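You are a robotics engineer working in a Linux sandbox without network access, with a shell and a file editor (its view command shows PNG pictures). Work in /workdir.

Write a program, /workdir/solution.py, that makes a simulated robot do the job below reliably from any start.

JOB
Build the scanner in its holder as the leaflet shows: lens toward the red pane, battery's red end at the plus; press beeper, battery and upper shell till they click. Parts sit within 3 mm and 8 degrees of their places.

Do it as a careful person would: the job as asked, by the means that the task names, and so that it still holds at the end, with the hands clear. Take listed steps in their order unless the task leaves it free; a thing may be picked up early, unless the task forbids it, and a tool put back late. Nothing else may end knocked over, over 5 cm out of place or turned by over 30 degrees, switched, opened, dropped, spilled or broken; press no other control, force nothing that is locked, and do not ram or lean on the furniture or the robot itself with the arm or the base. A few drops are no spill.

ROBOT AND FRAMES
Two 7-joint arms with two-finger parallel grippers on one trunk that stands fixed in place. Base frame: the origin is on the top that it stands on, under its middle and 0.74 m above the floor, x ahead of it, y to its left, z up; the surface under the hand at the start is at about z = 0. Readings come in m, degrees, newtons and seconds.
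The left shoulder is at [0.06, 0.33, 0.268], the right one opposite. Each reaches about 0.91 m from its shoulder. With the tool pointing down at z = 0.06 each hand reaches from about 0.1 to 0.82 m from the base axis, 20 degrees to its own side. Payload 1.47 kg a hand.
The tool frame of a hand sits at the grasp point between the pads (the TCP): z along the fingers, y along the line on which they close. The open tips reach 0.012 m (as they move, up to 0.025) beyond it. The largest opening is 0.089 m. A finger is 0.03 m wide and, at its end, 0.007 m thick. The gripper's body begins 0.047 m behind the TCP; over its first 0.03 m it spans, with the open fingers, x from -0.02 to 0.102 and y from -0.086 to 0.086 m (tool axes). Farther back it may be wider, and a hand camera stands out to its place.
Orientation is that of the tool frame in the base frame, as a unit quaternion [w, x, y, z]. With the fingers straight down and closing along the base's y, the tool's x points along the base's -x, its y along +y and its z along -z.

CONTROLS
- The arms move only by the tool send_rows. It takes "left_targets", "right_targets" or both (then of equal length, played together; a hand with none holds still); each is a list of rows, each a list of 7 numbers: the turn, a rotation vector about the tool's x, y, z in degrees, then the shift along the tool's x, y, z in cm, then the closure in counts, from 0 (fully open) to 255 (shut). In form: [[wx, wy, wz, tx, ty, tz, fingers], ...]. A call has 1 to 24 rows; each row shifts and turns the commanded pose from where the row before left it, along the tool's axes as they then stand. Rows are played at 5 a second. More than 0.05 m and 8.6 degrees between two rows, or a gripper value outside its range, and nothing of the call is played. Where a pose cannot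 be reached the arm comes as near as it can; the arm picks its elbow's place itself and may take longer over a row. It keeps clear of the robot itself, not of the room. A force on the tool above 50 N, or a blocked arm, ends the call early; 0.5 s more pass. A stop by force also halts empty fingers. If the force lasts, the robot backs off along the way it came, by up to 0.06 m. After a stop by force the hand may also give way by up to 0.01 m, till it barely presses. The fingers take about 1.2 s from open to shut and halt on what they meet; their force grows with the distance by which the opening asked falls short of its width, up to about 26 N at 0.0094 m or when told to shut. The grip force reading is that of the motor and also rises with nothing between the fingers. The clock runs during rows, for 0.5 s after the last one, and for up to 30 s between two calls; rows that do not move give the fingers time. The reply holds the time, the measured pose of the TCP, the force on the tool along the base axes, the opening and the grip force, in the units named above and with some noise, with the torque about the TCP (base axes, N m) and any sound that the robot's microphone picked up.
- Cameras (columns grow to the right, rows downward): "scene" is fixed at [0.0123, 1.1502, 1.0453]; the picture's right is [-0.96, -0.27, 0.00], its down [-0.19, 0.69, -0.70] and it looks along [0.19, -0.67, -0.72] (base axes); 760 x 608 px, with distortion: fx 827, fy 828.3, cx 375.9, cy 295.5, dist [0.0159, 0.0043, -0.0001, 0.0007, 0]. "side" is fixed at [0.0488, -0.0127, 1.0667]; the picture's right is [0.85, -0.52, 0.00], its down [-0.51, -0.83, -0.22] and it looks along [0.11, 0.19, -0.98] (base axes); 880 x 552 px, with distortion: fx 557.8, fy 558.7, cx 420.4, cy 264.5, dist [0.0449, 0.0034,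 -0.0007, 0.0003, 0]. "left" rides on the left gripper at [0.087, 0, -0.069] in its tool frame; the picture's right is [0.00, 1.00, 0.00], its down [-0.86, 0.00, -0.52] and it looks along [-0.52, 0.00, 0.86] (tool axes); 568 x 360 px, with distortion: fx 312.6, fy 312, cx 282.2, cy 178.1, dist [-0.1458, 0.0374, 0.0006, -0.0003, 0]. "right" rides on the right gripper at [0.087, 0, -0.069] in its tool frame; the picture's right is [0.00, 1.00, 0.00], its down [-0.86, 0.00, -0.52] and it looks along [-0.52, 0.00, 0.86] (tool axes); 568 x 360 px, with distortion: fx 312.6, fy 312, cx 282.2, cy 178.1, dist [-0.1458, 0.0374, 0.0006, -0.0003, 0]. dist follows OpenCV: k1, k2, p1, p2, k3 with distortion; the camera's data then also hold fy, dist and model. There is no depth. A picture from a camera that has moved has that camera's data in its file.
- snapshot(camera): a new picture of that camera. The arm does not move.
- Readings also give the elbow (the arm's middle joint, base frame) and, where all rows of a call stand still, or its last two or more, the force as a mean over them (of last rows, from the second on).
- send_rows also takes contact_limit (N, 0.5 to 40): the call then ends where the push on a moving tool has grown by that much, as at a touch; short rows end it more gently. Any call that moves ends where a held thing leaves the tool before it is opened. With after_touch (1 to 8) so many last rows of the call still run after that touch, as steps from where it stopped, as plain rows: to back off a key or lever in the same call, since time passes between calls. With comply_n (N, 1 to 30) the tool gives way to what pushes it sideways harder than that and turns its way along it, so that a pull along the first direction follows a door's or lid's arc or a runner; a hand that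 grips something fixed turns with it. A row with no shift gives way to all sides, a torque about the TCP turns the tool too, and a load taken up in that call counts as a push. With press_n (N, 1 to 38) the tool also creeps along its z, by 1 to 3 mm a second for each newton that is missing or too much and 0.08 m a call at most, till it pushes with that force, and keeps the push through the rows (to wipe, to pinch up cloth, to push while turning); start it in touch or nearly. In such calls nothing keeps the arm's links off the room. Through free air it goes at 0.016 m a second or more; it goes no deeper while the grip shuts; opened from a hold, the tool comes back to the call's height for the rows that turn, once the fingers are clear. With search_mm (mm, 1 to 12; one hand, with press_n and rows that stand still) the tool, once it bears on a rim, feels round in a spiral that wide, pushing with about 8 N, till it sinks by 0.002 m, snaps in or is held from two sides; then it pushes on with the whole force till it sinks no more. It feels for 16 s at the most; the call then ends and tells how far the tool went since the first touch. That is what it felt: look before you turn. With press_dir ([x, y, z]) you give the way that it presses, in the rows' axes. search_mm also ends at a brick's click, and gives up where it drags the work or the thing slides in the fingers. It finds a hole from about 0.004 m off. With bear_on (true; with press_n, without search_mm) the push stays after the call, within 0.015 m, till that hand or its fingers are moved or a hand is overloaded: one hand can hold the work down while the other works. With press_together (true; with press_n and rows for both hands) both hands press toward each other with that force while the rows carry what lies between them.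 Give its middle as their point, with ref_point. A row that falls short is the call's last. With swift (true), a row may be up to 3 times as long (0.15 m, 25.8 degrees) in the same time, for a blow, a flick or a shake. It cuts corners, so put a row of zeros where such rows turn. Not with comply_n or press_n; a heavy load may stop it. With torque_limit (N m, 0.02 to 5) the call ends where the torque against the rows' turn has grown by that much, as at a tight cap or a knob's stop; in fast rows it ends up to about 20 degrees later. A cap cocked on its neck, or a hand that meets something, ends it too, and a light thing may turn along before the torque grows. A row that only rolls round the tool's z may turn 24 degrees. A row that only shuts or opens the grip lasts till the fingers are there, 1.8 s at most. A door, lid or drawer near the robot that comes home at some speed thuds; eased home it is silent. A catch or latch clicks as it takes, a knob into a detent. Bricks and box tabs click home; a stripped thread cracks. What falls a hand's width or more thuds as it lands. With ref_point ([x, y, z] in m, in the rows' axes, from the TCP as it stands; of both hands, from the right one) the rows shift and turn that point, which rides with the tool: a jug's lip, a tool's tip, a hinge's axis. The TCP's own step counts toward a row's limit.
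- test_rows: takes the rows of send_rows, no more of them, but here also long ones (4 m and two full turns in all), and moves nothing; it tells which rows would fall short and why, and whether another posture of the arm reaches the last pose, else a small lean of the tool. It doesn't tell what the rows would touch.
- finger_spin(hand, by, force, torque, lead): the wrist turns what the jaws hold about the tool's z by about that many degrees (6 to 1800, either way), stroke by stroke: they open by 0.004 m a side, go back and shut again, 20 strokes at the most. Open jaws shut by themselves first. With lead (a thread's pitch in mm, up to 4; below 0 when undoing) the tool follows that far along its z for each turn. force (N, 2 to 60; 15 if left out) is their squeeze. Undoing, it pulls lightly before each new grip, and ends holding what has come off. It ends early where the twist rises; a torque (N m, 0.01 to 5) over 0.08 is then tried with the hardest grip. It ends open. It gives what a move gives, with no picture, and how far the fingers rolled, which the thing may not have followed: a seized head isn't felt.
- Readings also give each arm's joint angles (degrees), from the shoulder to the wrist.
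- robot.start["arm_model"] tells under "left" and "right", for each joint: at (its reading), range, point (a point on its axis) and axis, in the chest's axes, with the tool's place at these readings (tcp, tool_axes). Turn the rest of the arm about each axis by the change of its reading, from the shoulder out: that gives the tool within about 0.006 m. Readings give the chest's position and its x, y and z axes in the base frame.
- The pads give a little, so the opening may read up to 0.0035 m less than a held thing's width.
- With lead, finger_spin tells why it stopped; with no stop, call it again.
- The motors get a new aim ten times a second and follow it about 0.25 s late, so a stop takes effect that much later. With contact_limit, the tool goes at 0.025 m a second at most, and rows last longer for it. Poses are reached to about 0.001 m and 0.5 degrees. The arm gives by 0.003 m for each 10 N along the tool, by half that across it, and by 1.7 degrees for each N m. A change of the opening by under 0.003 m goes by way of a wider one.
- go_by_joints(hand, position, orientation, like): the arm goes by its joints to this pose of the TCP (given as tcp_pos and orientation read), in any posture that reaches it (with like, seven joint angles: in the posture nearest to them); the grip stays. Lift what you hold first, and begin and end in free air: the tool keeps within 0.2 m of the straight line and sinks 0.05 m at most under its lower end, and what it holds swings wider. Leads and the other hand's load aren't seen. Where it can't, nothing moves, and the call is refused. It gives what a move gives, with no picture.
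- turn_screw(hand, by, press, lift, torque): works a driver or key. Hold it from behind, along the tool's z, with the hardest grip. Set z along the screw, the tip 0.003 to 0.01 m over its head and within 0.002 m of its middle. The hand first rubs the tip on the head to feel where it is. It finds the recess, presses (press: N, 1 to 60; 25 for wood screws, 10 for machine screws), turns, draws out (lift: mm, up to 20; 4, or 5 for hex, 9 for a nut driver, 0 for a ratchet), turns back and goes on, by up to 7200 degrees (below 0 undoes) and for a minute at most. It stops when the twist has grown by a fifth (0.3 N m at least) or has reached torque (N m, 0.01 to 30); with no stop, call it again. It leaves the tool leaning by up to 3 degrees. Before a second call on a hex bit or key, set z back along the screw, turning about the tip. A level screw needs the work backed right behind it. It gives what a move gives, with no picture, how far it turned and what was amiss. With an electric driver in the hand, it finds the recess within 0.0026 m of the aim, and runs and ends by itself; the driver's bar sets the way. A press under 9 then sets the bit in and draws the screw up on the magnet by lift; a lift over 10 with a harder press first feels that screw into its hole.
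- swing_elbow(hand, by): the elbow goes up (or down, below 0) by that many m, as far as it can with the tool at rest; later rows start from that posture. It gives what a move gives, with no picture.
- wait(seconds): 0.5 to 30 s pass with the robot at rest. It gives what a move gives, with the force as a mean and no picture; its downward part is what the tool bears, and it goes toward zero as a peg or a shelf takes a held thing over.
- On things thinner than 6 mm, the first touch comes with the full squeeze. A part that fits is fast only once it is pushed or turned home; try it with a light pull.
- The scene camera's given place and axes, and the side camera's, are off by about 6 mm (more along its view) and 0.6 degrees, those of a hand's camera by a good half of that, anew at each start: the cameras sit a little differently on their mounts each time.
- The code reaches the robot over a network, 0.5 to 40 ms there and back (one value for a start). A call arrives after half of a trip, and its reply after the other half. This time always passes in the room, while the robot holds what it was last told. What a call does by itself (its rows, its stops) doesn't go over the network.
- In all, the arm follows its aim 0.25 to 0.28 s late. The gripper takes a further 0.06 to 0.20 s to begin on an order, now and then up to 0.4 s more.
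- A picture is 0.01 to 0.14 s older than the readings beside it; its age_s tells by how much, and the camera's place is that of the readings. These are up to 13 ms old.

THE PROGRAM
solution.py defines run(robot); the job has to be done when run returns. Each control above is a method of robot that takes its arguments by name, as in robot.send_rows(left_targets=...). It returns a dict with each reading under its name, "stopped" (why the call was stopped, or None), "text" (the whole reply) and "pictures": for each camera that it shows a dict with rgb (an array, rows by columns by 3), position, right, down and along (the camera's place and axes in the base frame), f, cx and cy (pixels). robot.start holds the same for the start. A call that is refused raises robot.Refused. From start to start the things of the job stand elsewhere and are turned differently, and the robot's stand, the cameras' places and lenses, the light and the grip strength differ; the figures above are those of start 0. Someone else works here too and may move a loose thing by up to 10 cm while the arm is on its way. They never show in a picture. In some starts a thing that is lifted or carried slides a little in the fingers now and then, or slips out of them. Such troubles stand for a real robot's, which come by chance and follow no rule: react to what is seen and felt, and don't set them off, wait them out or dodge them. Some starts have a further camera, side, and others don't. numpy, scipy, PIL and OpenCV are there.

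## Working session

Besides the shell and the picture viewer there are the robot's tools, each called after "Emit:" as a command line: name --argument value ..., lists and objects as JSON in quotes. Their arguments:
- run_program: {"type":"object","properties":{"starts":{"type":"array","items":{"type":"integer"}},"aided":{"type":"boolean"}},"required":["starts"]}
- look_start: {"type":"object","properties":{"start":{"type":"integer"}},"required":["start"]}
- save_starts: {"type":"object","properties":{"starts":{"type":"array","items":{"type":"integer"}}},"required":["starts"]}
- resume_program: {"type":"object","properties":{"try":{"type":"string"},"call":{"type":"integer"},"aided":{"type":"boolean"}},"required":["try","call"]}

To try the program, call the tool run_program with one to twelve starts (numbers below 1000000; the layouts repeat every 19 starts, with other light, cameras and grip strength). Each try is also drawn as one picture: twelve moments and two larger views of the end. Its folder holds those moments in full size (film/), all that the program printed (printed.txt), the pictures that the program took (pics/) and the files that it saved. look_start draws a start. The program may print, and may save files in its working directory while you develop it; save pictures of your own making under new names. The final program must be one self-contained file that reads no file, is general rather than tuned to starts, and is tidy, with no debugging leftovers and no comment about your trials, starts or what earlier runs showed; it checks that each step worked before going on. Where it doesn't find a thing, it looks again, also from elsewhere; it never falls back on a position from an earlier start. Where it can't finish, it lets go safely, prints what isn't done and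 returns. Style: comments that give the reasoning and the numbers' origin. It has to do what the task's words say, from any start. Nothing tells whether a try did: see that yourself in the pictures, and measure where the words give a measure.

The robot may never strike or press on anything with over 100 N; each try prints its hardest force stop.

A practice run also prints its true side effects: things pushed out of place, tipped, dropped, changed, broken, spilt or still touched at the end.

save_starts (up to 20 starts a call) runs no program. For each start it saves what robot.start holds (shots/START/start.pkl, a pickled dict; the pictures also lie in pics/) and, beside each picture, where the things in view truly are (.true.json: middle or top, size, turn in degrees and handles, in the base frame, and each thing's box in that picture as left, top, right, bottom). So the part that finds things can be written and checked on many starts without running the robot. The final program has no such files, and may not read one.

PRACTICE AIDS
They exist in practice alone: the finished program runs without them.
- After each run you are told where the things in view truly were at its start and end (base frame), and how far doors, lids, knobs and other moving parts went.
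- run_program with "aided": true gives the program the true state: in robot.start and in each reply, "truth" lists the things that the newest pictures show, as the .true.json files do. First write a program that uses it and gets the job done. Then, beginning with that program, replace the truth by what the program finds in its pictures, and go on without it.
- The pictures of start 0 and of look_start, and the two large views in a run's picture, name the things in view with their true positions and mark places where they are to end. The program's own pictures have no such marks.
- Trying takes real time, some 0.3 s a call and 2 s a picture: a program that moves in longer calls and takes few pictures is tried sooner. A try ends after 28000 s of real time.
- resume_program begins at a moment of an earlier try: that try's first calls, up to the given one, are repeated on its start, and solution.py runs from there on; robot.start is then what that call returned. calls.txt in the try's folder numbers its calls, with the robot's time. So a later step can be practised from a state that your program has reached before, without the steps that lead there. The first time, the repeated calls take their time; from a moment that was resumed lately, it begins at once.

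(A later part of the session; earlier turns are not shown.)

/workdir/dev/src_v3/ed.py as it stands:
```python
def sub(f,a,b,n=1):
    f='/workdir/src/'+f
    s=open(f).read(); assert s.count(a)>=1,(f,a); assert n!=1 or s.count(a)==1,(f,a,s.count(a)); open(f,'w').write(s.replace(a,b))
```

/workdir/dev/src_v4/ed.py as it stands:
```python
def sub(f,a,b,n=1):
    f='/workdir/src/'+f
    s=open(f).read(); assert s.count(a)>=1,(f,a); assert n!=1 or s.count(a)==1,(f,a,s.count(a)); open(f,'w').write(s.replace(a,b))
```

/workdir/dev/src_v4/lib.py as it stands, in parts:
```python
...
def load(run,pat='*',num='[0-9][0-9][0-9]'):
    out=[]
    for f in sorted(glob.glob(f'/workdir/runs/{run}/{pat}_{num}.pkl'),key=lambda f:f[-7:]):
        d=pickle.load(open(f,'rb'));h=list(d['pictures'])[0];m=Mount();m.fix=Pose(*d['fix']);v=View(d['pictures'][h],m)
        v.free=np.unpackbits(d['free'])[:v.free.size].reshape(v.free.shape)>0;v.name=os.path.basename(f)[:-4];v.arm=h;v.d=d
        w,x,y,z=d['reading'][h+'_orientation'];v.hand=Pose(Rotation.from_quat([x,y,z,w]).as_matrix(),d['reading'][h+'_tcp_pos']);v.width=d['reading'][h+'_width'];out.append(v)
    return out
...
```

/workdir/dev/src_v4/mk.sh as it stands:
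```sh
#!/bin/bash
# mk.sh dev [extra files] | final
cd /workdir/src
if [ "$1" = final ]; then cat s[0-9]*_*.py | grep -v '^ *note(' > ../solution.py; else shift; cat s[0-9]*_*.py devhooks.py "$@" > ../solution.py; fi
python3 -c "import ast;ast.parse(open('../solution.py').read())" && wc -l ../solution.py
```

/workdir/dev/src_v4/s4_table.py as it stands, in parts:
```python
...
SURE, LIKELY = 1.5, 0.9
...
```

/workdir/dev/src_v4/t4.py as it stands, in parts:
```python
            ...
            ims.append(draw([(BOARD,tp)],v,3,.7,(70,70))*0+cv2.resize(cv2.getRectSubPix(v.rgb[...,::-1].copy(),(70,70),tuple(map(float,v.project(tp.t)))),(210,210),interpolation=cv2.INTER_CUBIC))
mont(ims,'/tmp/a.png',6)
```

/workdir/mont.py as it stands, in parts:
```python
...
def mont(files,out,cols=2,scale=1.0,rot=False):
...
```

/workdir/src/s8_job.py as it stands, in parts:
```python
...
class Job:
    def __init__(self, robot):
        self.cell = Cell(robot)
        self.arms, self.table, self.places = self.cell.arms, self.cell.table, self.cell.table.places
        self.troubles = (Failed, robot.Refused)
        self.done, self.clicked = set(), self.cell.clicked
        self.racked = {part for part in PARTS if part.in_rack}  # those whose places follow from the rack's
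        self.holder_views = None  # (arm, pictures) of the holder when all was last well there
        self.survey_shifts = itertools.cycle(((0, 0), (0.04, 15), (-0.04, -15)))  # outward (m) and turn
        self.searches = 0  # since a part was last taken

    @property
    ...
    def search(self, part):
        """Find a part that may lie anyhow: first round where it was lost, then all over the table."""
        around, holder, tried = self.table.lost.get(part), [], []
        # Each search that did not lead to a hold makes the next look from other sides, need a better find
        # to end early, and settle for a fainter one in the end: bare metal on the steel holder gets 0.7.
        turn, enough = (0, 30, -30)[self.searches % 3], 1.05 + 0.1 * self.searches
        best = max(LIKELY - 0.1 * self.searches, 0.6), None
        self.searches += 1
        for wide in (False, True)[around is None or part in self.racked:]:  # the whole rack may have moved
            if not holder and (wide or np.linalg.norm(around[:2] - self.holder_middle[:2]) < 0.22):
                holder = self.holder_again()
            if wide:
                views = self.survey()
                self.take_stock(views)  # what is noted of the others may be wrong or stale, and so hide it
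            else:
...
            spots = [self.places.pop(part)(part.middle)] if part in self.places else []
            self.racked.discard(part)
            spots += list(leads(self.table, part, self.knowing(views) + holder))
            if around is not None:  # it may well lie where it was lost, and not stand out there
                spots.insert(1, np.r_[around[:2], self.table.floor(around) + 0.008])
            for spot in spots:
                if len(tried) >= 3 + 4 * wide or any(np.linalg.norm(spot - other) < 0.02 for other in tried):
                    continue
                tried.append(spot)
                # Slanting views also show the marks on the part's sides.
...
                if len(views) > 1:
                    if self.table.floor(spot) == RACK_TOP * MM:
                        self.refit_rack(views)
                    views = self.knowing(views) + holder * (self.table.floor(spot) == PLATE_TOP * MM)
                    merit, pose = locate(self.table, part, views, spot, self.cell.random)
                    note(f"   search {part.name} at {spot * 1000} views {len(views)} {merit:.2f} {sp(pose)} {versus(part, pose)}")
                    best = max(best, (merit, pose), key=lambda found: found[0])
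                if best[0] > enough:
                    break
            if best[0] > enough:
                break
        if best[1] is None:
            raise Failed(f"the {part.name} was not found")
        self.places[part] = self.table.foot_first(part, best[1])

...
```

View /workdir/runs/046_start64/film.png

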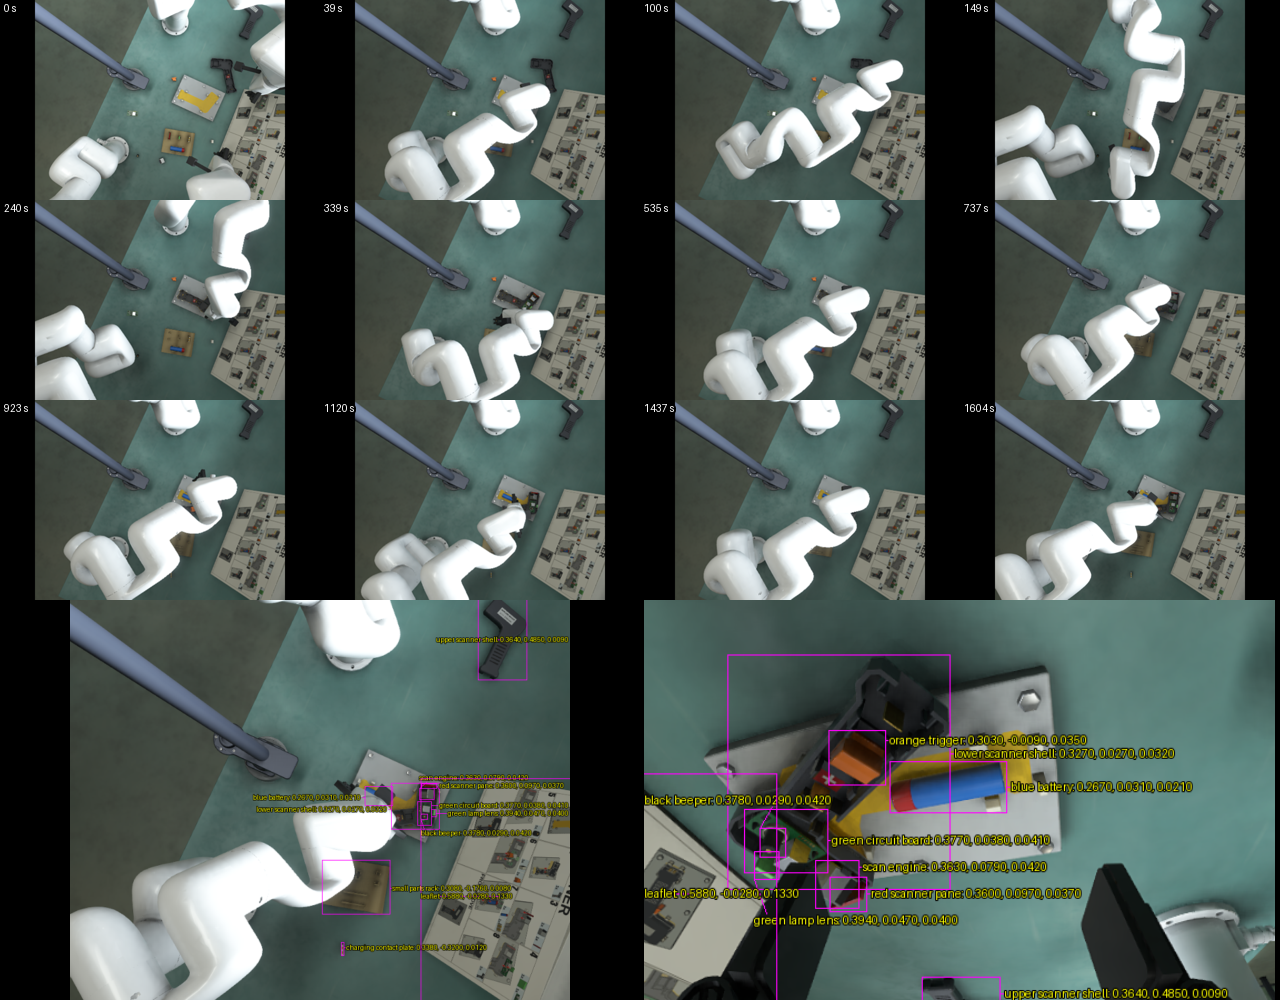

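```bash
cd /workdir; python3 - <<'E'
import glob,pickle
fs=sorted(glob.glob('runs/046_start64/*.pkl'),key=lambda f:f[-7:])
last=None
for f in fs:
    t=pickle.load(open(f,'rb'))['truth']
    cur=[(k[:12],[round(x*1000) for x in t[k]['centre']],t[k]['yaw'],t[k]['tilt']) for k in ('lower scanner shell','blue battery','charging contact plate')]
    if cur!=last: print(f[-22:],cur)
    last=cur
E
diff <(cut -d' ' -f1,2,4 runs/045_start64/calls.txt | head -469) <(cut -d' ' -f1,2,4 runs/046_start64/calls.txt | head -469) | head -20; paste <(head -469 runs/045_start64/calls.txt) <(head -469 runs/046_start64/calls.txt) | awk '{d=$6-$2; if (d-p>0.6||p-d>0.6) print $0, d; p=d}' | head -30; grep "     call\|call [0-9]* send" runs/046_start64/log.txt | head
```

```text
4/contactplate_117.pkl [('lower scanne', [327, 27, 32], -58.0, 3), ('blue battery', [267, 31, 21], -90.0, 9), ('charging con', [345, -140, 20], -75.0, 0)]
4/contactplate_120.pkl [('lower scanne', [327, 27, 32], -58.0, 3), ('blue battery', [267, 31, 21], -90.0, 9), ('charging con', [338, -320, 12], -66.0, 0)]
179,406c179,406
< 179 260.7 send_rows
< 180 261.4 send_rows
< 181 262.2 send_rows
< 182 265.0 go_by_joints
< 183 267.2 go_by_joints
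< 184 269.4 go_by_joints
< 185 271.5 go_by_joints
< 186 271.6 snapshot
< 187 273.8 send_rows
< 188 273.8 test_rows
< 189 275.4 send_rows
< 190 275.4 snapshot
< 191 276.6 send_rows
< 192 278.0 send_rows
< 193 279.3 send_rows
< 194 279.3 snapshot
< 195 281.1 send_rows
< 196 283.1 go_by_joints
< 197 283.1 test_rows
201 288.3 s send_rows	201 287.2 s send_rows -1.1
338 528.8 s send_rows	338 528.4 s send_rows -0.4
421 668.6 s send_rows	421 669.9 s send_rows 1.3
422 671.6 s send_rows	422 687.5 s send_rows 15.9
426 676.8 s send_rows	426 693.5 s send_rows 16.7
442 699.6 s send_rows	442 717.1 s send_rows 17.5
```

```bash
cd /workdir/src; cat > /tmp/e.py <<'E'
from ed import sub
sub('s8_job.py','''        self.searches = 0  # since a part was last taken
''','''        self.searches, self.barren = 0, []  # since a part was last taken, and the spots where they found nothing
''')
sub('s8_job.py','''        best = max(LIKELY - 0.1 * self.searches, 0.6), None
        self.searches += 1
''','''        best = max(LIKELY - 0.1 * self.searches, 0.6), None
        if self.searches % 3 == 0:
            self.barren = []  # in between, each search goes on to fainter leads
        self.searches += 1
''')
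sub('s8_job.py','''                if len(tried) >= 3 + 4 * wide or any(np.linalg.norm(spot - other) < 0.02 for other in tried):
                    continue
''','''                if len(tried) >= 3 + 4 * wide or any(np.linalg.norm(spot - old) < 0.02 for old in tried + self.barren):
                    continue
''')
sub('s8_job.py','''                    best = max(best, (merit, pose), key=lambda found: found[0])
                if best[0] > enough:''','''                    best = max(best, (merit, pose), key=lambda found: found[0])
                    self.barren += [spot] * int(merit < 0.5)
                if best[0] > enough:''')
E
python3 - < /tmp/e.py && ./mk.sh final && python3 /workdir/lint.py; cat /workdir/lint.py; sed -n '/def search/,/# Handling/p' s8_job.py
```

```text
2173 ../solution.py
import ast,builtins,re,sys
src=open('/workdir/solution.py').read();tree=ast.parse(src)
for i,l in enumerate(src.split('\n'),1):
    if len(l)>120: print('long',i,len(l),l.strip()[:70])
    if l!=l.rstrip(): print('trail',i)
top=set(dir(builtins))
for n in tree.body:
    for m in ([n] if not isinstance(n,(ast.Assign,)) else ast.walk(n)):
        if isinstance(m,(ast.FunctionDef,ast.ClassDef)): top.add(m.name)
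        elif isinstance(m,(ast.Import,ast.ImportFrom)): top|={(a.asname or a.name) for a in m.names}
        elif isinstance(m,ast.Name) and isinstance(m.ctx,ast.Store): top.add(m.id)
def check(f):
    st={n.id for n in ast.walk(f) if isinstance(n,ast.Name) and isinstance(n.ctx,ast.Store)}
    ar={a.arg for n in ast.walk(f) if isinstance(n,ast.arguments) for a in n.args+n.kwonlyargs+[x for x in (n.vararg,n.kwarg) if x]}
    ex={n.name for n in ast.walk(f) if isinstance(n,(ast.ExceptHandler,ast.FunctionDef)) and n.name and n is not f}
    ld={n.id for n in ast.walk(f) if isinstance(n,ast.Name) and isinstance(n.ctx,ast.Load)}
    if ld-st-ar-ex-top: print('undefined',f.name,ld-st-ar-ex-top)
    u=(st|ar|ex)-ld-{'_','self'}
    if u: print('unused',f.name,u)
for n in tree.body:
    if isinstance(n,ast.FunctionDef): check(n)
    elif isinstance(n,ast.ClassDef):
        for m in n.body:
            if isinstance(m,ast.FunctionDef):
                check(m)
                if not m.name.startswith('__') and not re.search(r'\.'+m.name+r'\b',src): print('method unused',n.name,m.name)
for name in top-set(dir(builtins)):
    if len(re.findall(r'\b'+name+r'\b',src))<2: print('global unused',name)
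for a in set(re.findall(r'self\.(\w+)',src)):
    if len(re.findall(r'[. ]'+a+r'\b',src))<2: print('attr unused',a)
    def search(self, part):
        """Find a part that may lie anyhow: first round where it was lost, then all over the table."""
        around, holder, tried = self.table.lost.get(part), [], []
        # Each search that did not lead to a hold makes the next look from other sides, need a better find
        # to end early, and settle for a fainter one in the end: bare metal on the steel holder gets 0.7.
        turn, enough = (0, 30, -30)[self.searches % 3], 1.05 + 0.1 * self.searches
        best = max(LIKELY - 0.1 * self.searches, 0.6), None
        if self.searches % 3 == 0:
            self.barren = []  # in between, each search goes on to fainter leads
        self.searches += 1
        for wide in (False, True)[around is None or part in self.racked:]:  # the whole rack may have moved
            if not holder and (wide or np.linalg.norm(around[:2] - self.holder_middle[:2]) < 0.22):
                holder = self.holder_again()
            if wide:
                views = self.survey()
                self.take_stock(views)  # what is noted of the others may be wrong or stale, and so hide it
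            else:
                views = self.look_round(around * (1, 1, 0), 3, 0.22, 10, turn)[1]  # these show 15 cm round it
            spots = [self.places.pop(part)(part.middle)] if part in self.places else []
            self.racked.discard(part)
            spots += list(leads(self.table, part, self.knowing(views) + holder))
            if around is not None:  # it may well lie where it was lost, and not stand out there
                spots.insert(1, np.r_[around[:2], self.table.floor(around) + 0.008])
            for spot in spots:
                if len(tried) >= 3 + 4 * wide or any(np.linalg.norm(spot - old) < 0.02 for old in tried + self.barren):
                    continue
                tried.append(spot)
                # Slanting views also show the marks on the part's sides.
                views = self.look_round(spot, 4, TRAVEL_HEIGHT, -12, turn)[1]
                if len(views) > 1:
                    if self.table.floor(spot) == RACK_TOP * MM:
                        self.refit_rack(views)
                    views = self.knowing(views) + holder * (self.table.floor(spot) == PLATE_TOP * MM)
                    merit, pose = locate(self.table, part, views, spot, self.cell.random)
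                    note(f"   search {part.name} at {spot * 1000} views {len(views)} {merit:.2f} {sp(pose)} {versus(part, pose)}")
                    best = max(best, (merit, pose), key=lambda found: found[0])
                    self.barren += [spot] * int(merit < 0.5)
                if best[0] > enough:
                    break
            if best[0] > enough:
                break
        if best[1] is None:
            raise Failed(f"the {part.name} was not found")
        self.places[part] = self.table.foot_first(part, best[1])

    # Handling
```

Emit:
run_program --starts '[65,66,67,68,69,70]'

```text
start 65: the program ran to its end; ended at 620 s after 428 calls; force stops 0; side effects: none; picture: runs/047_start65/film.png
truly, at the start (base frame, m): lower scanner shell middle [0.336, 0.22, 0.011], turned 96.0 degrees; red scanner pane middle [0.307, -0.155, 0.02], turned -89.0 degrees; green lamp lens middle [0.352, -0.155, 0.02], turned -89.0 degrees; charging contact plate middle [0.397, -0.154, 0.02], turned -89.0 degrees; scan engine middle [0.385, -0.071, 0.011], turned 154.0 degrees; green circuit board middle [0.132, -0.035, 0.009], turned -167.0 degrees; white trigger switch middle [0.555, -0.321, 0.011], turned -167.0 degrees; orange trigger middle [0.472, -0.049, 0.011], turned -118.0 degrees; black beeper middle [0.109, -0.229, 0.008], turned -112.0 degrees; blue battery middle [0.353, -0.208, 0.017], turned -89.0 degrees; upper scanner shell middle [0.322, 0.412, 0.009], turned 147.0 degrees; small parts rack middle [0.353, -0.18, 0.008], turned -89.0 degrees; leaflet middle [0.604, 0.07, 0.133], turned -90.0 degrees
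truly, at the end (base frame, m): lower scanner shell middle [0.306, 0.05, 0.023], turned -90.0 degrees; red scanner pane middle [0.372, 0.092, 0.029], turned 165.0 degrees; green lamp lens middle [0.374, 0.032, 0.029], turned -105.0 degrees; charging contact plate middle [0.224, 0.03, 0.029], turned 90.0 degrees; scan engine middle [0.367, 0.074, 0.028], turned -105.0 degrees; green circuit board middle [0.355, 0.034, 0.03], turned -105.0 degrees; white trigger switch middle [0.318, 0.03, 0.028], turned -90.0 degrees; orange trigger middle [0.319, 0.05, 0.028], turned -90.0 degrees; black beeper middle [0.351, 0.025, 0.03], turned -47.0 degrees; blue battery middle [0.269, 0.03, 0.029], turned -90.0 degrees; upper scanner shell middle [0.306, 0.05, 0.038], turned -90.0 degrees; small parts rack middle [0.353, -0.178, 0.008], turned -89.0 degrees
The scanner is built.

start 66: the program ran to its end; ended at 756 s after 499 calls; force stops 0; side effects: none; picture: runs/047_start66/film.png
truly, at the start (base frame, m): lower scanner shell middle [0.285, 0.113, 0.011], turned -59.0 degrees; red scanner pane middle [0.211, -0.255, 0.02], turned -107.0 degrees; green lamp lens middle [0.254, -0.269, 0.02], turned -107.0 degrees; charging contact plate middle [0.297, -0.282, 0.02], turned -107.0 degrees; scan engine middle [0.379, -0.315, 0.011], turned 115.0 degrees; green circuit board middle [0.373, -0.388, 0.009], turned -172.0 degrees; white trigger switch middle [0.446, -0.262, 0.011], turned 61.0 degrees; orange trigger middle [0.318, -0.172, 0.011], turned -134.0 degrees; black beeper middle [0.141, -0.175, 0.008], turned -88.0 degrees; blue battery middle [0.238, -0.32, 0.017], turned -107.0 degrees; upper scanner shell middle [0.392, 0.315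, 0.009], turned 119.0 degrees; leaflet middle [0.58, -0.008, 0.133], turned -89.0 degrees; small parts rack middle [0.247, -0.292, 0.008], turned -107.0 degrees
truly, at the end (base frame, m): lower scanner shell middle [0.306, -0.05, 0.023], turned -90.0 degrees; red scanner pane middle [0.371, -0.008, 0.029], turned -15.0 degrees; green lamp lens middle [0.374, -0.069, 0.029], turned -105.0 degrees; charging contact plate middle [0.224, -0.07, 0.029], turned 90.0 degrees; scan engine middle [0.367, -0.026, 0.028], turned -105.0 degrees; green circuit board middle [0.355, -0.067, 0.03], turned -106.0 degrees; white trigger switch middle [0.319, -0.07, 0.028], turned -91.0 degrees; orange trigger middle [0.319, -0.05, 0.028], turned -90.0 degrees; black beeper middle [0.351, -0.076, 0.03], turned -53.0 degrees; blue battery middle [0.269, -0.07, 0.029], turned -91.0 degrees; upper scanner shell middle [0.306, -0.05, 0.038], turned -90.0 degrees; small parts rack middle [0.247, -0.291, 0.008], turned -107.0 degrees
Trying again: the beeper has turned in the fingers.
Trying again: the battery did not click.
The scanner is built.

start 67: the program ran to its end; ended at 1591 s after 628 calls; force stops 0; side effects: none; picture: runs/047_start67/film.png
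truly, at the start (base frame, m): lower scanner shell middle [0.251, 0.294, 0.011], turned -95.0 degrees; red scanner pane middle [0.234, -0.173, 0.02], turned -73.0 degrees; green lamp lens middle [0.277, -0.16, 0.02], turned -73.0 degrees; charging contact plate middle [0.32, -0.147, 0.02], turned -73.0 degrees; scan engine middle [0.348, -0.069, 0.011], turned -176.0 degrees; green circuit board middle [0.054, -0.249, 0.009], turned 17.0 degrees; white trigger switch middle [0.403, -0.142, 0.011], turned 96.0 degrees; orange trigger middle [0.233, -0.064, 0.011], turned 44.0 degrees; black beeper middle [0.339, -0.331, 0.008], turned -127.0 degrees; blue battery middle [0.293, -0.211, 0.017], turned -73.0 degrees; upper scanner shell middle [0.283, 0.485, 0.009], turned -111.0 degrees; small parts rack middle [0.284, -0.184, 0.008], turned -73.0 degrees; leaflet middle [0.535, 0.089, 0.133], turned -90.0 degrees
truly, at the end (base frame, m): lower scanner shell middle [0.256, 0.05, 0.023], turned -90.0 degrees; red scanner pane middle [0.234, -0.173, 0.02], turned -73.0 degrees; green lamp lens middle [0.277, -0.16, 0.02], turned -73.0 degrees; charging contact plate middle [0.32, -0.147, 0.02], turned -73.0 degrees; scan engine middle [0.316, 0.075, 0.028], turned -105.0 degrees; green circuit board middle [0.054, -0.249, 0.009], turned 17.0 degrees; white trigger switch middle [0.403, -0.142, 0.011], turned 96.0 degrees; orange trigger middle [0.233, -0.064, 0.011], turned 44.0 degrees; black beeper middle [0.339, -0.331, 0.008], turned -127.0 degrees; blue battery middle [0.293, -0.211, 0.017], turned -73.0 degrees; upper scanner shell middle [0.283, 0.485, 0.009], turned -111.0 degrees; small parts rack middle [0.284, -0.184, 0.008], turned -73.0 degrees
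Trying again: the scan engine slipped out of the fingers.
Trying again: the scan engine was not found.
Trying again: the scan engine was not found.
Trying again: the scan engine was not found.
Trying again: the scan engine was not found.
Trying again: the scan engine was not found.
Stopped: the scan engine was not found.
Not fitted: scan engine, red pane, lamp lens, circuit board, beeper, trigger switch, trigger, battery, contact plate, upper shell.

start 68: the program ran to its end; ended at 1088 s after 560 calls; force stops 0; side effects: none; picture: runs/047_start68/film.png
truly, at the start (base frame, m): lower scanner shell middle [0.181, 0.174, 0.011], turned -168.0 degrees; red scanner pane middle [0.184, -0.145, 0.02], turned -87.0 degrees; green lamp lens middle [0.229, -0.143, 0.02], turned -87.0 degrees; charging contact plate middle [0.274, -0.141, 0.02], turned -87.0 degrees; scan engine middle [0.084, -0.003, 0.011], turned -144.0 degrees; green circuit board middle [0.27, -0.294, 0.009], turned 98.0 degrees; white trigger switch middle [0.231, -0.373, 0.011], turned -38.0 degrees; orange trigger middle [0.055, -0.117, 0.011], turned 52.0 degrees; black beeper middle [0.088, -0.042, 0.008], turned 164.0 degrees; blue battery middle [0.232, -0.197, 0.017], turned -87.0 degrees; upper scanner shell middle [0.308, 0.417, 0.009], turned -76.0 degrees; leaflet middle [0.511, -0.056, 0.133], turned -100.0 degrees; small parts rack middle [0.23, -0.168, 0.008], turned -87.0 degrees
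truly, at the end (base frame, m): lower scanner shell middle [0.254, 0.021, 0.029], turned -116.0 degrees; red scanner pane middle [0.328, 0.026, 0.045], turned 122.0 degrees; green lamp lens middle [0.306, -0.027, 0.033], turned -131.0 degrees; charging contact plate middle [0.274, -0.141, 0.02], turned -88.0 degrees; scan engine middle [0.318, 0.014, 0.038], turned -131.0 degrees; green circuit board middle [0.291, -0.017, 0.034], turned -131.0 degrees; white trigger switch middle [0.256, -0.003, 0.031], turned -116.0 degrees; orange trigger middle [0.257, 0.15, 0.009], turned -31.0 degrees; black beeper middle [0.283, -0.023, 0.034], turned 127.0 degrees; blue battery middle [0.232, -0.196, 0.017], turned -88.0 degrees; upper scanner shell middle [0.308, 0.417, 0.009], turned -76.0 degrees; small parts rack middle [0.23, -0.168, 0.008], turned -88.0 degrees
Trying again: the lower shell has turned in the fingers.
Trying again: the right arm was stopped on its way.
Trying again: the trigger has turned in the fingers.
Trying again: the trigger does not go into its seat.
Trying again: the trigger did not meet the table.
Trying again: the trigger did not meet the table.
Trying again: the trigger did not meet the table.
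Trying again: the trigger did not meet the table.
Trying again: the trigger did not meet the table.
Stopped: the trigger did not meet the table.
Trying again: the trigger did not meet the table.
Trying again: the trigger did not meet the table.
Not fitted: trigger, battery, contact plate, upper shell.

start 69: the program ran to its end; ended at 670 s after 449 calls; force stops 0; side effects: none; picture: runs/047_start69/film.png
truly, at the start (base frame, m): lower scanner shell middle [0.33, 0.281, 0.011], turned -81.0 degrees; red scanner pane middle [0.274, -0.074, 0.02], turned -100.0 degrees; green lamp lens middle [0.319, -0.082, 0.02], turned -100.0 degrees; charging contact plate middle [0.363, -0.09, 0.02], turned -100.0 degrees; scan engine middle [0.113, -0.005, 0.011], turned 52.0 degrees; green circuit board middle [0.284, -0.382, 0.009], turned 163.0 degrees; white trigger switch middle [0.147, -0.107, 0.011], turned 51.0 degrees; orange trigger middle [0.025, -0.238, 0.011], turned -158.0 degrees; black beeper middle [0.167, -0.197, 0.008], turned 90.0 degrees; blue battery middle [0.31, -0.135, 0.017], turned -100.0 degrees; upper scanner shell middle [0.345, 0.486, 0.009], turned -107.0 degrees; leaflet middle [0.601, 0.063, 0.133], turned -89.0 degrees; small parts rack middle [0.314, -0.107, 0.008], turned -100.0 degrees
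truly, at the end (base frame, m): lower scanner shell middle [0.306, 0.05, 0.023], turned -90.0 degrees; red scanner pane middle [0.371, 0.093, 0.029], turned 165.0 degrees; green lamp lens middle [0.374, 0.032, 0.029], turned 75.0 degrees; charging contact plate middle [0.223, 0.029, 0.029], turned -90.0 degrees; scan engine middle [0.366, 0.074, 0.028], turned -105.0 degrees; green circuit board middle [0.355, 0.033, 0.03], turned -105.0 degrees; white trigger switch middle [0.318, 0.03, 0.028], turned 90.0 degrees; orange trigger middle [0.318, 0.049, 0.028], turned -90.0 degrees; black beeper middle [0.35, 0.025, 0.03], turned 146.0 degrees; blue battery middle [0.269, 0.03, 0.029], turned -90.0 degrees; upper scanner shell middle [0.306, 0.05, 0.038], turned -89.0 degrees
The scanner is built.

start 70: the program ran to its end; ended at 671 s after 454 calls; force stops 0; side effects: none; picture: runs/047_start70/film.png
truly, at the start (base frame, m): lower scanner shell middle [0.188, 0.181, 0.011], turned 121.0 degrees; red scanner pane middle [0.139, -0.036, 0.02], turned -113.0 degrees; green lamp lens middle [0.181, -0.053, 0.02], turned -113.0 degrees; charging contact plate middle [0.222, -0.071, 0.02], turned -113.0 degrees; scan engine middle [0.249, -0.306, 0.011], turned 176.0 degrees; green circuit board middle [0.365, -0.125, 0.009], turned 166.0 degrees; white trigger switch middle [0.44, -0.025, 0.011], turned -166.0 degrees; orange trigger middle [0.348, -0.181, 0.011], turned -29.0 degrees; black beeper middle [0.321, -0.308, 0.008], turned 19.0 degrees; blue battery middle [0.16, -0.103, 0.017], turned -113.0 degrees; upper scanner shell middle [0.214, 0.401, 0.009], turned -100.0 degrees; leaflet middle [0.571, 0.067, 0.133], turned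 -88.0 degrees; small parts rack middle [0.171, -0.076, 0.008], turned -113.0 degrees
truly, at the end (base frame, m): lower scanner shell middle [0.306, 0.05, 0.023], turned -90.0 degrees; red scanner pane middle [0.371, 0.093, 0.029], turned -15.0 degrees; green lamp lens middle [0.374, 0.032, 0.029], turned -105.0 degrees; charging contact plate middle [0.223, 0.03, 0.029], turned 90.0 degrees; scan engine middle [0.366, 0.075, 0.028], turned -105.0 degrees; green circuit board middle [0.355, 0.033, 0.03], turned -105.0 degrees; white trigger switch middle [0.318, 0.03, 0.028], turned 90.0 degrees; orange trigger middle [0.318, 0.05, 0.028], turned -90.0 degrees; black beeper middle [0.351, 0.025, 0.03], turned 82.0 degrees; blue battery middle [0.269, 0.03, 0.029], turned -89.0 degrees; upper scanner shell middle [0.306, 0.05, 0.038], turned -90.0 degrees
The scanner is built.
```

```bash
cd /workdir; ls runs/047_start67 runs/047_start68; ls runs/047_start67/pics | wc -l; ls runs/047_start68/pics | wc -l; ls runs/047_start68/pics | head -5; cp solution.py dev/final_047.py
```

```text
runs/047_start67:
calls.txt
film
film.png
pics
printed.txt
solution.py

runs/047_start68:
calls.txt
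film
film.png
pics
printed.txt
solution.py
516
246
000_left.json
000_left.png
000_right.json
000_right.png
000_scene.json
```

View /workdir/runs/047_start68/film.png

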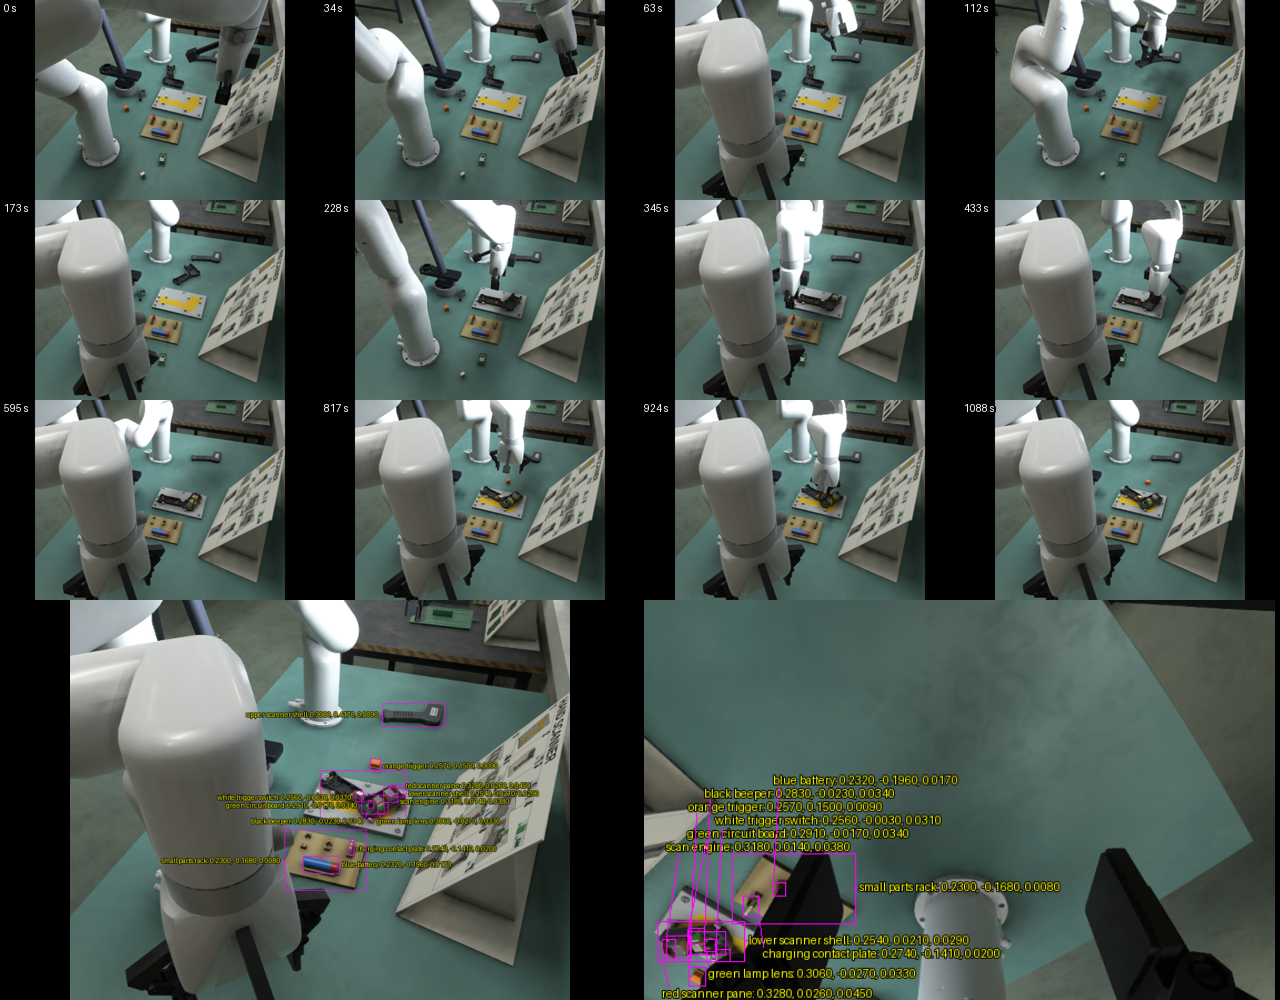

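```bash
cd /workdir/runs/047_start68; awk '$2>600 && $2<900' calls.txt | awk '{printf "%s:%s:%s  ", $1,$2,substr($4,1,4)} END{print ""}'; ls pics/*.png | tr '\n' ' ' | sed 's/pics\///g; s/.png//g'; cat pics/$(ls pics | tail -2 | head -1) | head -c 900
```

```text
347:600.4:send  348:600.4:snap  349:602.1:send  350:604.1:go_b  351:605.2:go_b  352:605.2:test  353:606.3:send  354:606.3:snap  355:607.3:send  356:608.3:send  357:611.2:send  358:612.3:send  359:613.5:send  360:615.2:send  361:616.1:send  362:618.3:send  363:619.4:send  364:620.8:send  365:622.9:go_b  366:625.0:send  367:625.0:snap  368:628.1:go_b  369:628.1:snap  370:631.2:go_b  371:631.2:snap  372:634.7:go_b  373:637.1:go_b  374:637.1:snap  375:640.0:send  376:640.1:test  377:641.6:send  378:641.6:snap  379:642.8:send  380:643.7:send  381:645.2:send  382:646.8:send  383:646.8:snap  384:648.6:send  385:650.1:go_b  386:651.9:go_b  387:651.9:test  388:653.0:send  389:653.0:snap  390:654.1:send  391:655.0:send  392:658.1:send  393:659.6:send  394:660.9:send  395:662.0:send  396:663.4:send  397:665.6:go_b  398:667.7:send  399:667.7:snap  400:670.8:go_b  401:670.8:snap  402:673.9:go_b  403:673.9:snap  404:682.4:go_b  405:682.4:snap  406:684.3:send  407:684.3:test  408:685.8:send  409:685.8:snap  410:687.0:send  411:688.0:send  412:689.5:send  413:690.2:send  414:691.7:send  415:691.7:snap  416:693.3:send  417:697.4:go_b  418:697.4:test  419:698.5:send  420:698.5:snap  421:699.6:send  422:700.5:send  423:703.3:send  424:704.9:send  425:711.4:send  426:718.6:send  427:735.7:send  428:736.9:send  429:737.8:send  430:737.8:snap  431:738.9:send  432:739.8:send  433:740.9:send  434:752.9:send  435:760.1:send  436:767.8:send  437:768.7:send  438:768.7:snap  439:770.1:send  440:773.2:go_b  441:773.2:test  442:774.5:send  443:778.5:send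  444:779.8:send  445:781.7:send  446:787.4:go_b  447:789.1:send  448:789.1:snap  449:792.2:go_b  450:792.2:snap  451:795.3:go_b  452:795.3:snap  453:797.1:go_b  454:797.1:snap  455:800.2:go_b  456:800.2:snap  457:803.3:go_b  458:803.3:snap  459:812.9:go_b  460:812.9:snap  461:814.9:go_b  462:814.9:snap  463:816.8:go_b  464:816.8:snap  465:819.0:go_b  466:819.0:snap  467:825.8:go_b  468:825.8:snap  469:827.7:send  470:827.7:test  471:829.2:send  472:829.2:snap  473:830.3:send  474:831.2:send  475:832.5:send  476:834.1:send  477:834.1:snap  478:835.8:send  479:838.6:go_b  480:838.6:test  481:839.7:send  482:839.7:snap  483:840.8:send  484:841.7:send  485:842.6:send  486:843.6:send  487:845.2:send  488:862.4:send  489:879.1:send  490:884.6:send  491:885.7:send  492:885.7:snap  493:886.8:send  494:887.8:send  495:888.7:send  496:889.6:send  497:890.5:send  
000_left 000_right 000_scene 000_side 010_left 014_left 016_left 020_left 025_right 028_right 031_right 034_right 037_right 039_right 041_right 044_right 046_right 051_left 053_left 057_left 059_left 062_left 068_right 072_right 078_right 084_right 098_left 101_left 104_left 106_left 108_left 111_left 114_left 116_left 119_left 124_left 129_right 133_right 139_right 144_right 156_right 158_right 160_right 172_right 176_right 181_right 185_right 190_right 200_right 204_right 209_right 215_right 227_right 229_right 231_right 235_left 240_left 245_left 250_left 261_left 263_left 265_left 268_left 272_left 277_left 282_left 294_left 305_left 319_left 321_left 323_left 325_left 329_left 334_left 339_left 351_left 353_left 355_left 357_left 359_left 361_left 363_left 365_left 367_left 371_left 374_left 378_left 381_left 386_left 392_left 398_left 411_left 414_left 416_left 419_left 423_left 428_left 434_left 445_left 447_left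 449_left 451_left 455_left 461_left 467_left 478_left 486_left 497_left 499_left 501_left 503_left 505_left 507_left 509_left 511_left 514_left 516_left 518_left 522_left 527_left 532_left 543_left 555_left {"position": [0.2695, -0.0859, 0.1583], "right": [-1.0, -0.0051, -0.0018], "down": [-0.0053, 0.8576, 0.5143], "along": [-0.0011, 0.5142, -0.8576], "f": 312.6, "cx": 282.2, "cy": 178.1, "fy": 312.0, "dist": [-0.1458, 0.0374, 0.0006, -0.0003, 0], "model": "radial", "age_s": 0.043}
```

```bash
cat > /workdir/pv.py <<'E'
import sys,glob,cv2,numpy as np
sys.path.append('/workdir');from mont import mont
# pv.py RUN cols scale gamma x0,x1,y0,y1 calls... : the pictures of these snapshot calls
run='/workdir/runs/'+sys.argv[1];cols=int(sys.argv[2]);sc=float(sys.argv[3]);g=float(sys.argv[4]);x0,x1,y0,y1=map(int,sys.argv[5].split(','))
snaps=[int(l.split()[0]) for l in open(run+'/calls.txt') if 'snapshot' in l]
pics=[p for p in sorted(glob.glob(run+'/pics/*.png'),key=lambda p:int(p.split('/')[-1].split('_')[0])) if '/000_' not in p];print(len(snaps),len(pics));ims=[]
for n in map(int,sys.argv[6:]):
    im=cv2.imread(pics[snaps.index(n)])[y0:y1,x0:x1];im=cv2.resize((255*(im/255.)**g).astype(np.uint8),None,fx=sc,fy=sc,interpolation=cv2.INTER_CUBIC)
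    cv2.putText(im,str(n),(5,15),0,0.5,(0,255,255),1);ims.append(im)
mont(ims,'/tmp/a.png',cols)
E
cd /workdir; python3 pv.py 047_start68 3 1.8 0.6 154,414,100,320 399 405 409 415 420 430 438 448 450
```

```text
119 119
```

View /tmp/a.png

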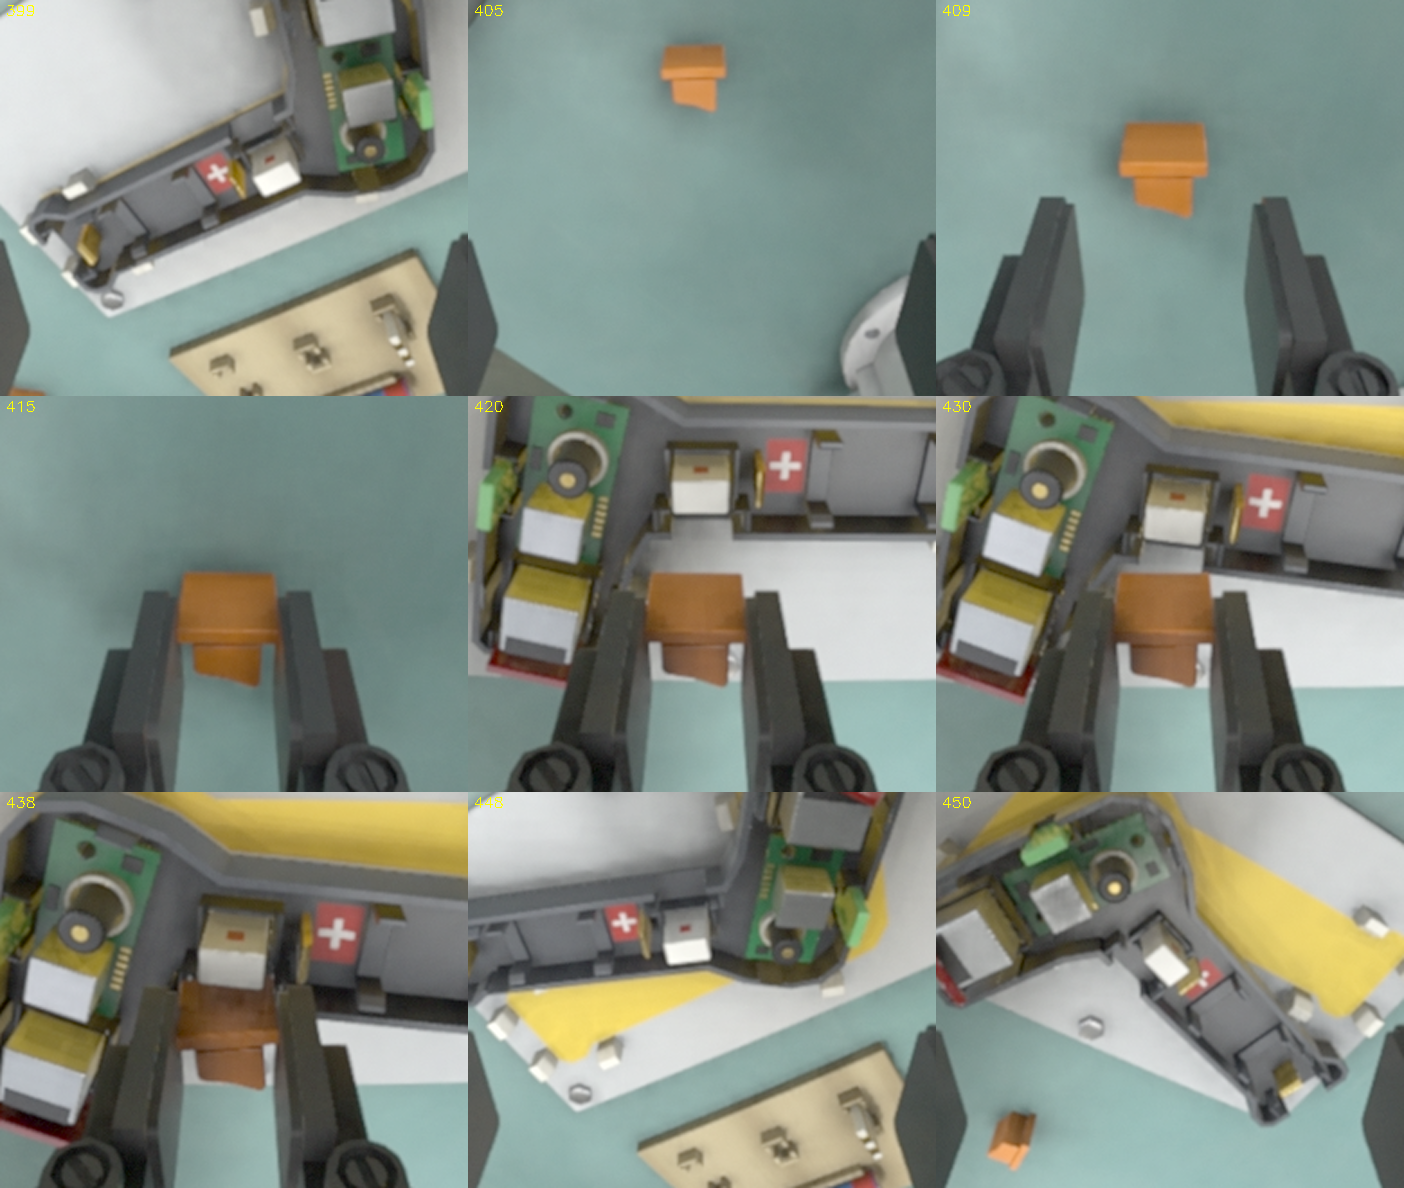

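```bash
cd /workdir/runs/047_start67; awk '$1>68 && $1<150' calls.txt | awk '{printf "%s:%s:%s  ", $1,$2,substr($4,1,4)} END{print ""}'
```

```text
69:109.6:test  70:110.7:send  71:110.8:snap  72:112.1:send  73:113.1:send  74:115.7:send  75:117.1:send  76:118.2:send  77:119.4:send  78:120.8:send  79:123.5:go_b  80:125.3:send  81:125.3:snap  82:128.4:go_b  83:128.5:snap  84:131.6:go_b  85:131.6:snap  86:134.8:go_b  87:136.9:go_b  88:139.6:go_b  89:141.8:go_b  90:141.8:snap  91:143.9:send  92:144.0:test  93:145.6:send  94:146.7:send  95:146.7:snap  96:148.1:send  97:149.0:send  98:150.6:send  99:152.2:send  100:152.2:snap  101:154.7:send  102:156.7:go_b  103:156.7:test  104:157.9:send  105:157.9:snap  106:159.0:send  107:159.9:send  108:162.2:send  109:163.4:send  110:164.9:send  111:167.5:go_b  112:171.0:go_b  113:171.1:snap  114:174.2:go_b  115:174.2:snap  116:177.3:go_b  117:177.4:snap  118:180.3:go_b  119:180.4:snap  120:183.6:go_b  121:183.6:snap  122:186.8:go_b  123:186.9:snap  124:197.4:go_b  125:200.4:go_b  126:202.6:send  127:202.6:snap  128:205.6:go_b  129:208.7:go_b  130:208.7:snap  131:216.1:go_b  132:218.6:go_b  133:218.6:snap  134:221.1:go_b  135:221.1:snap  136:223.6:go_b  137:223.6:snap  138:226.0:go_b  139:226.1:snap  140:257.8:go_b  141:262.2:go_b  142:262.3:snap  143:264.0:go_b  144:265.5:go_b  145:267.2:go_b  146:267.2:snap  147:268.4:go_b  148:268.5:snap  149:270.4:go_b  
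```

```bash
cd /workdir; python3 pv.py 047_start67 3 1.8 0.6 154,414,80,300 95 100 105 133 135 137
```

```text
254 254
```

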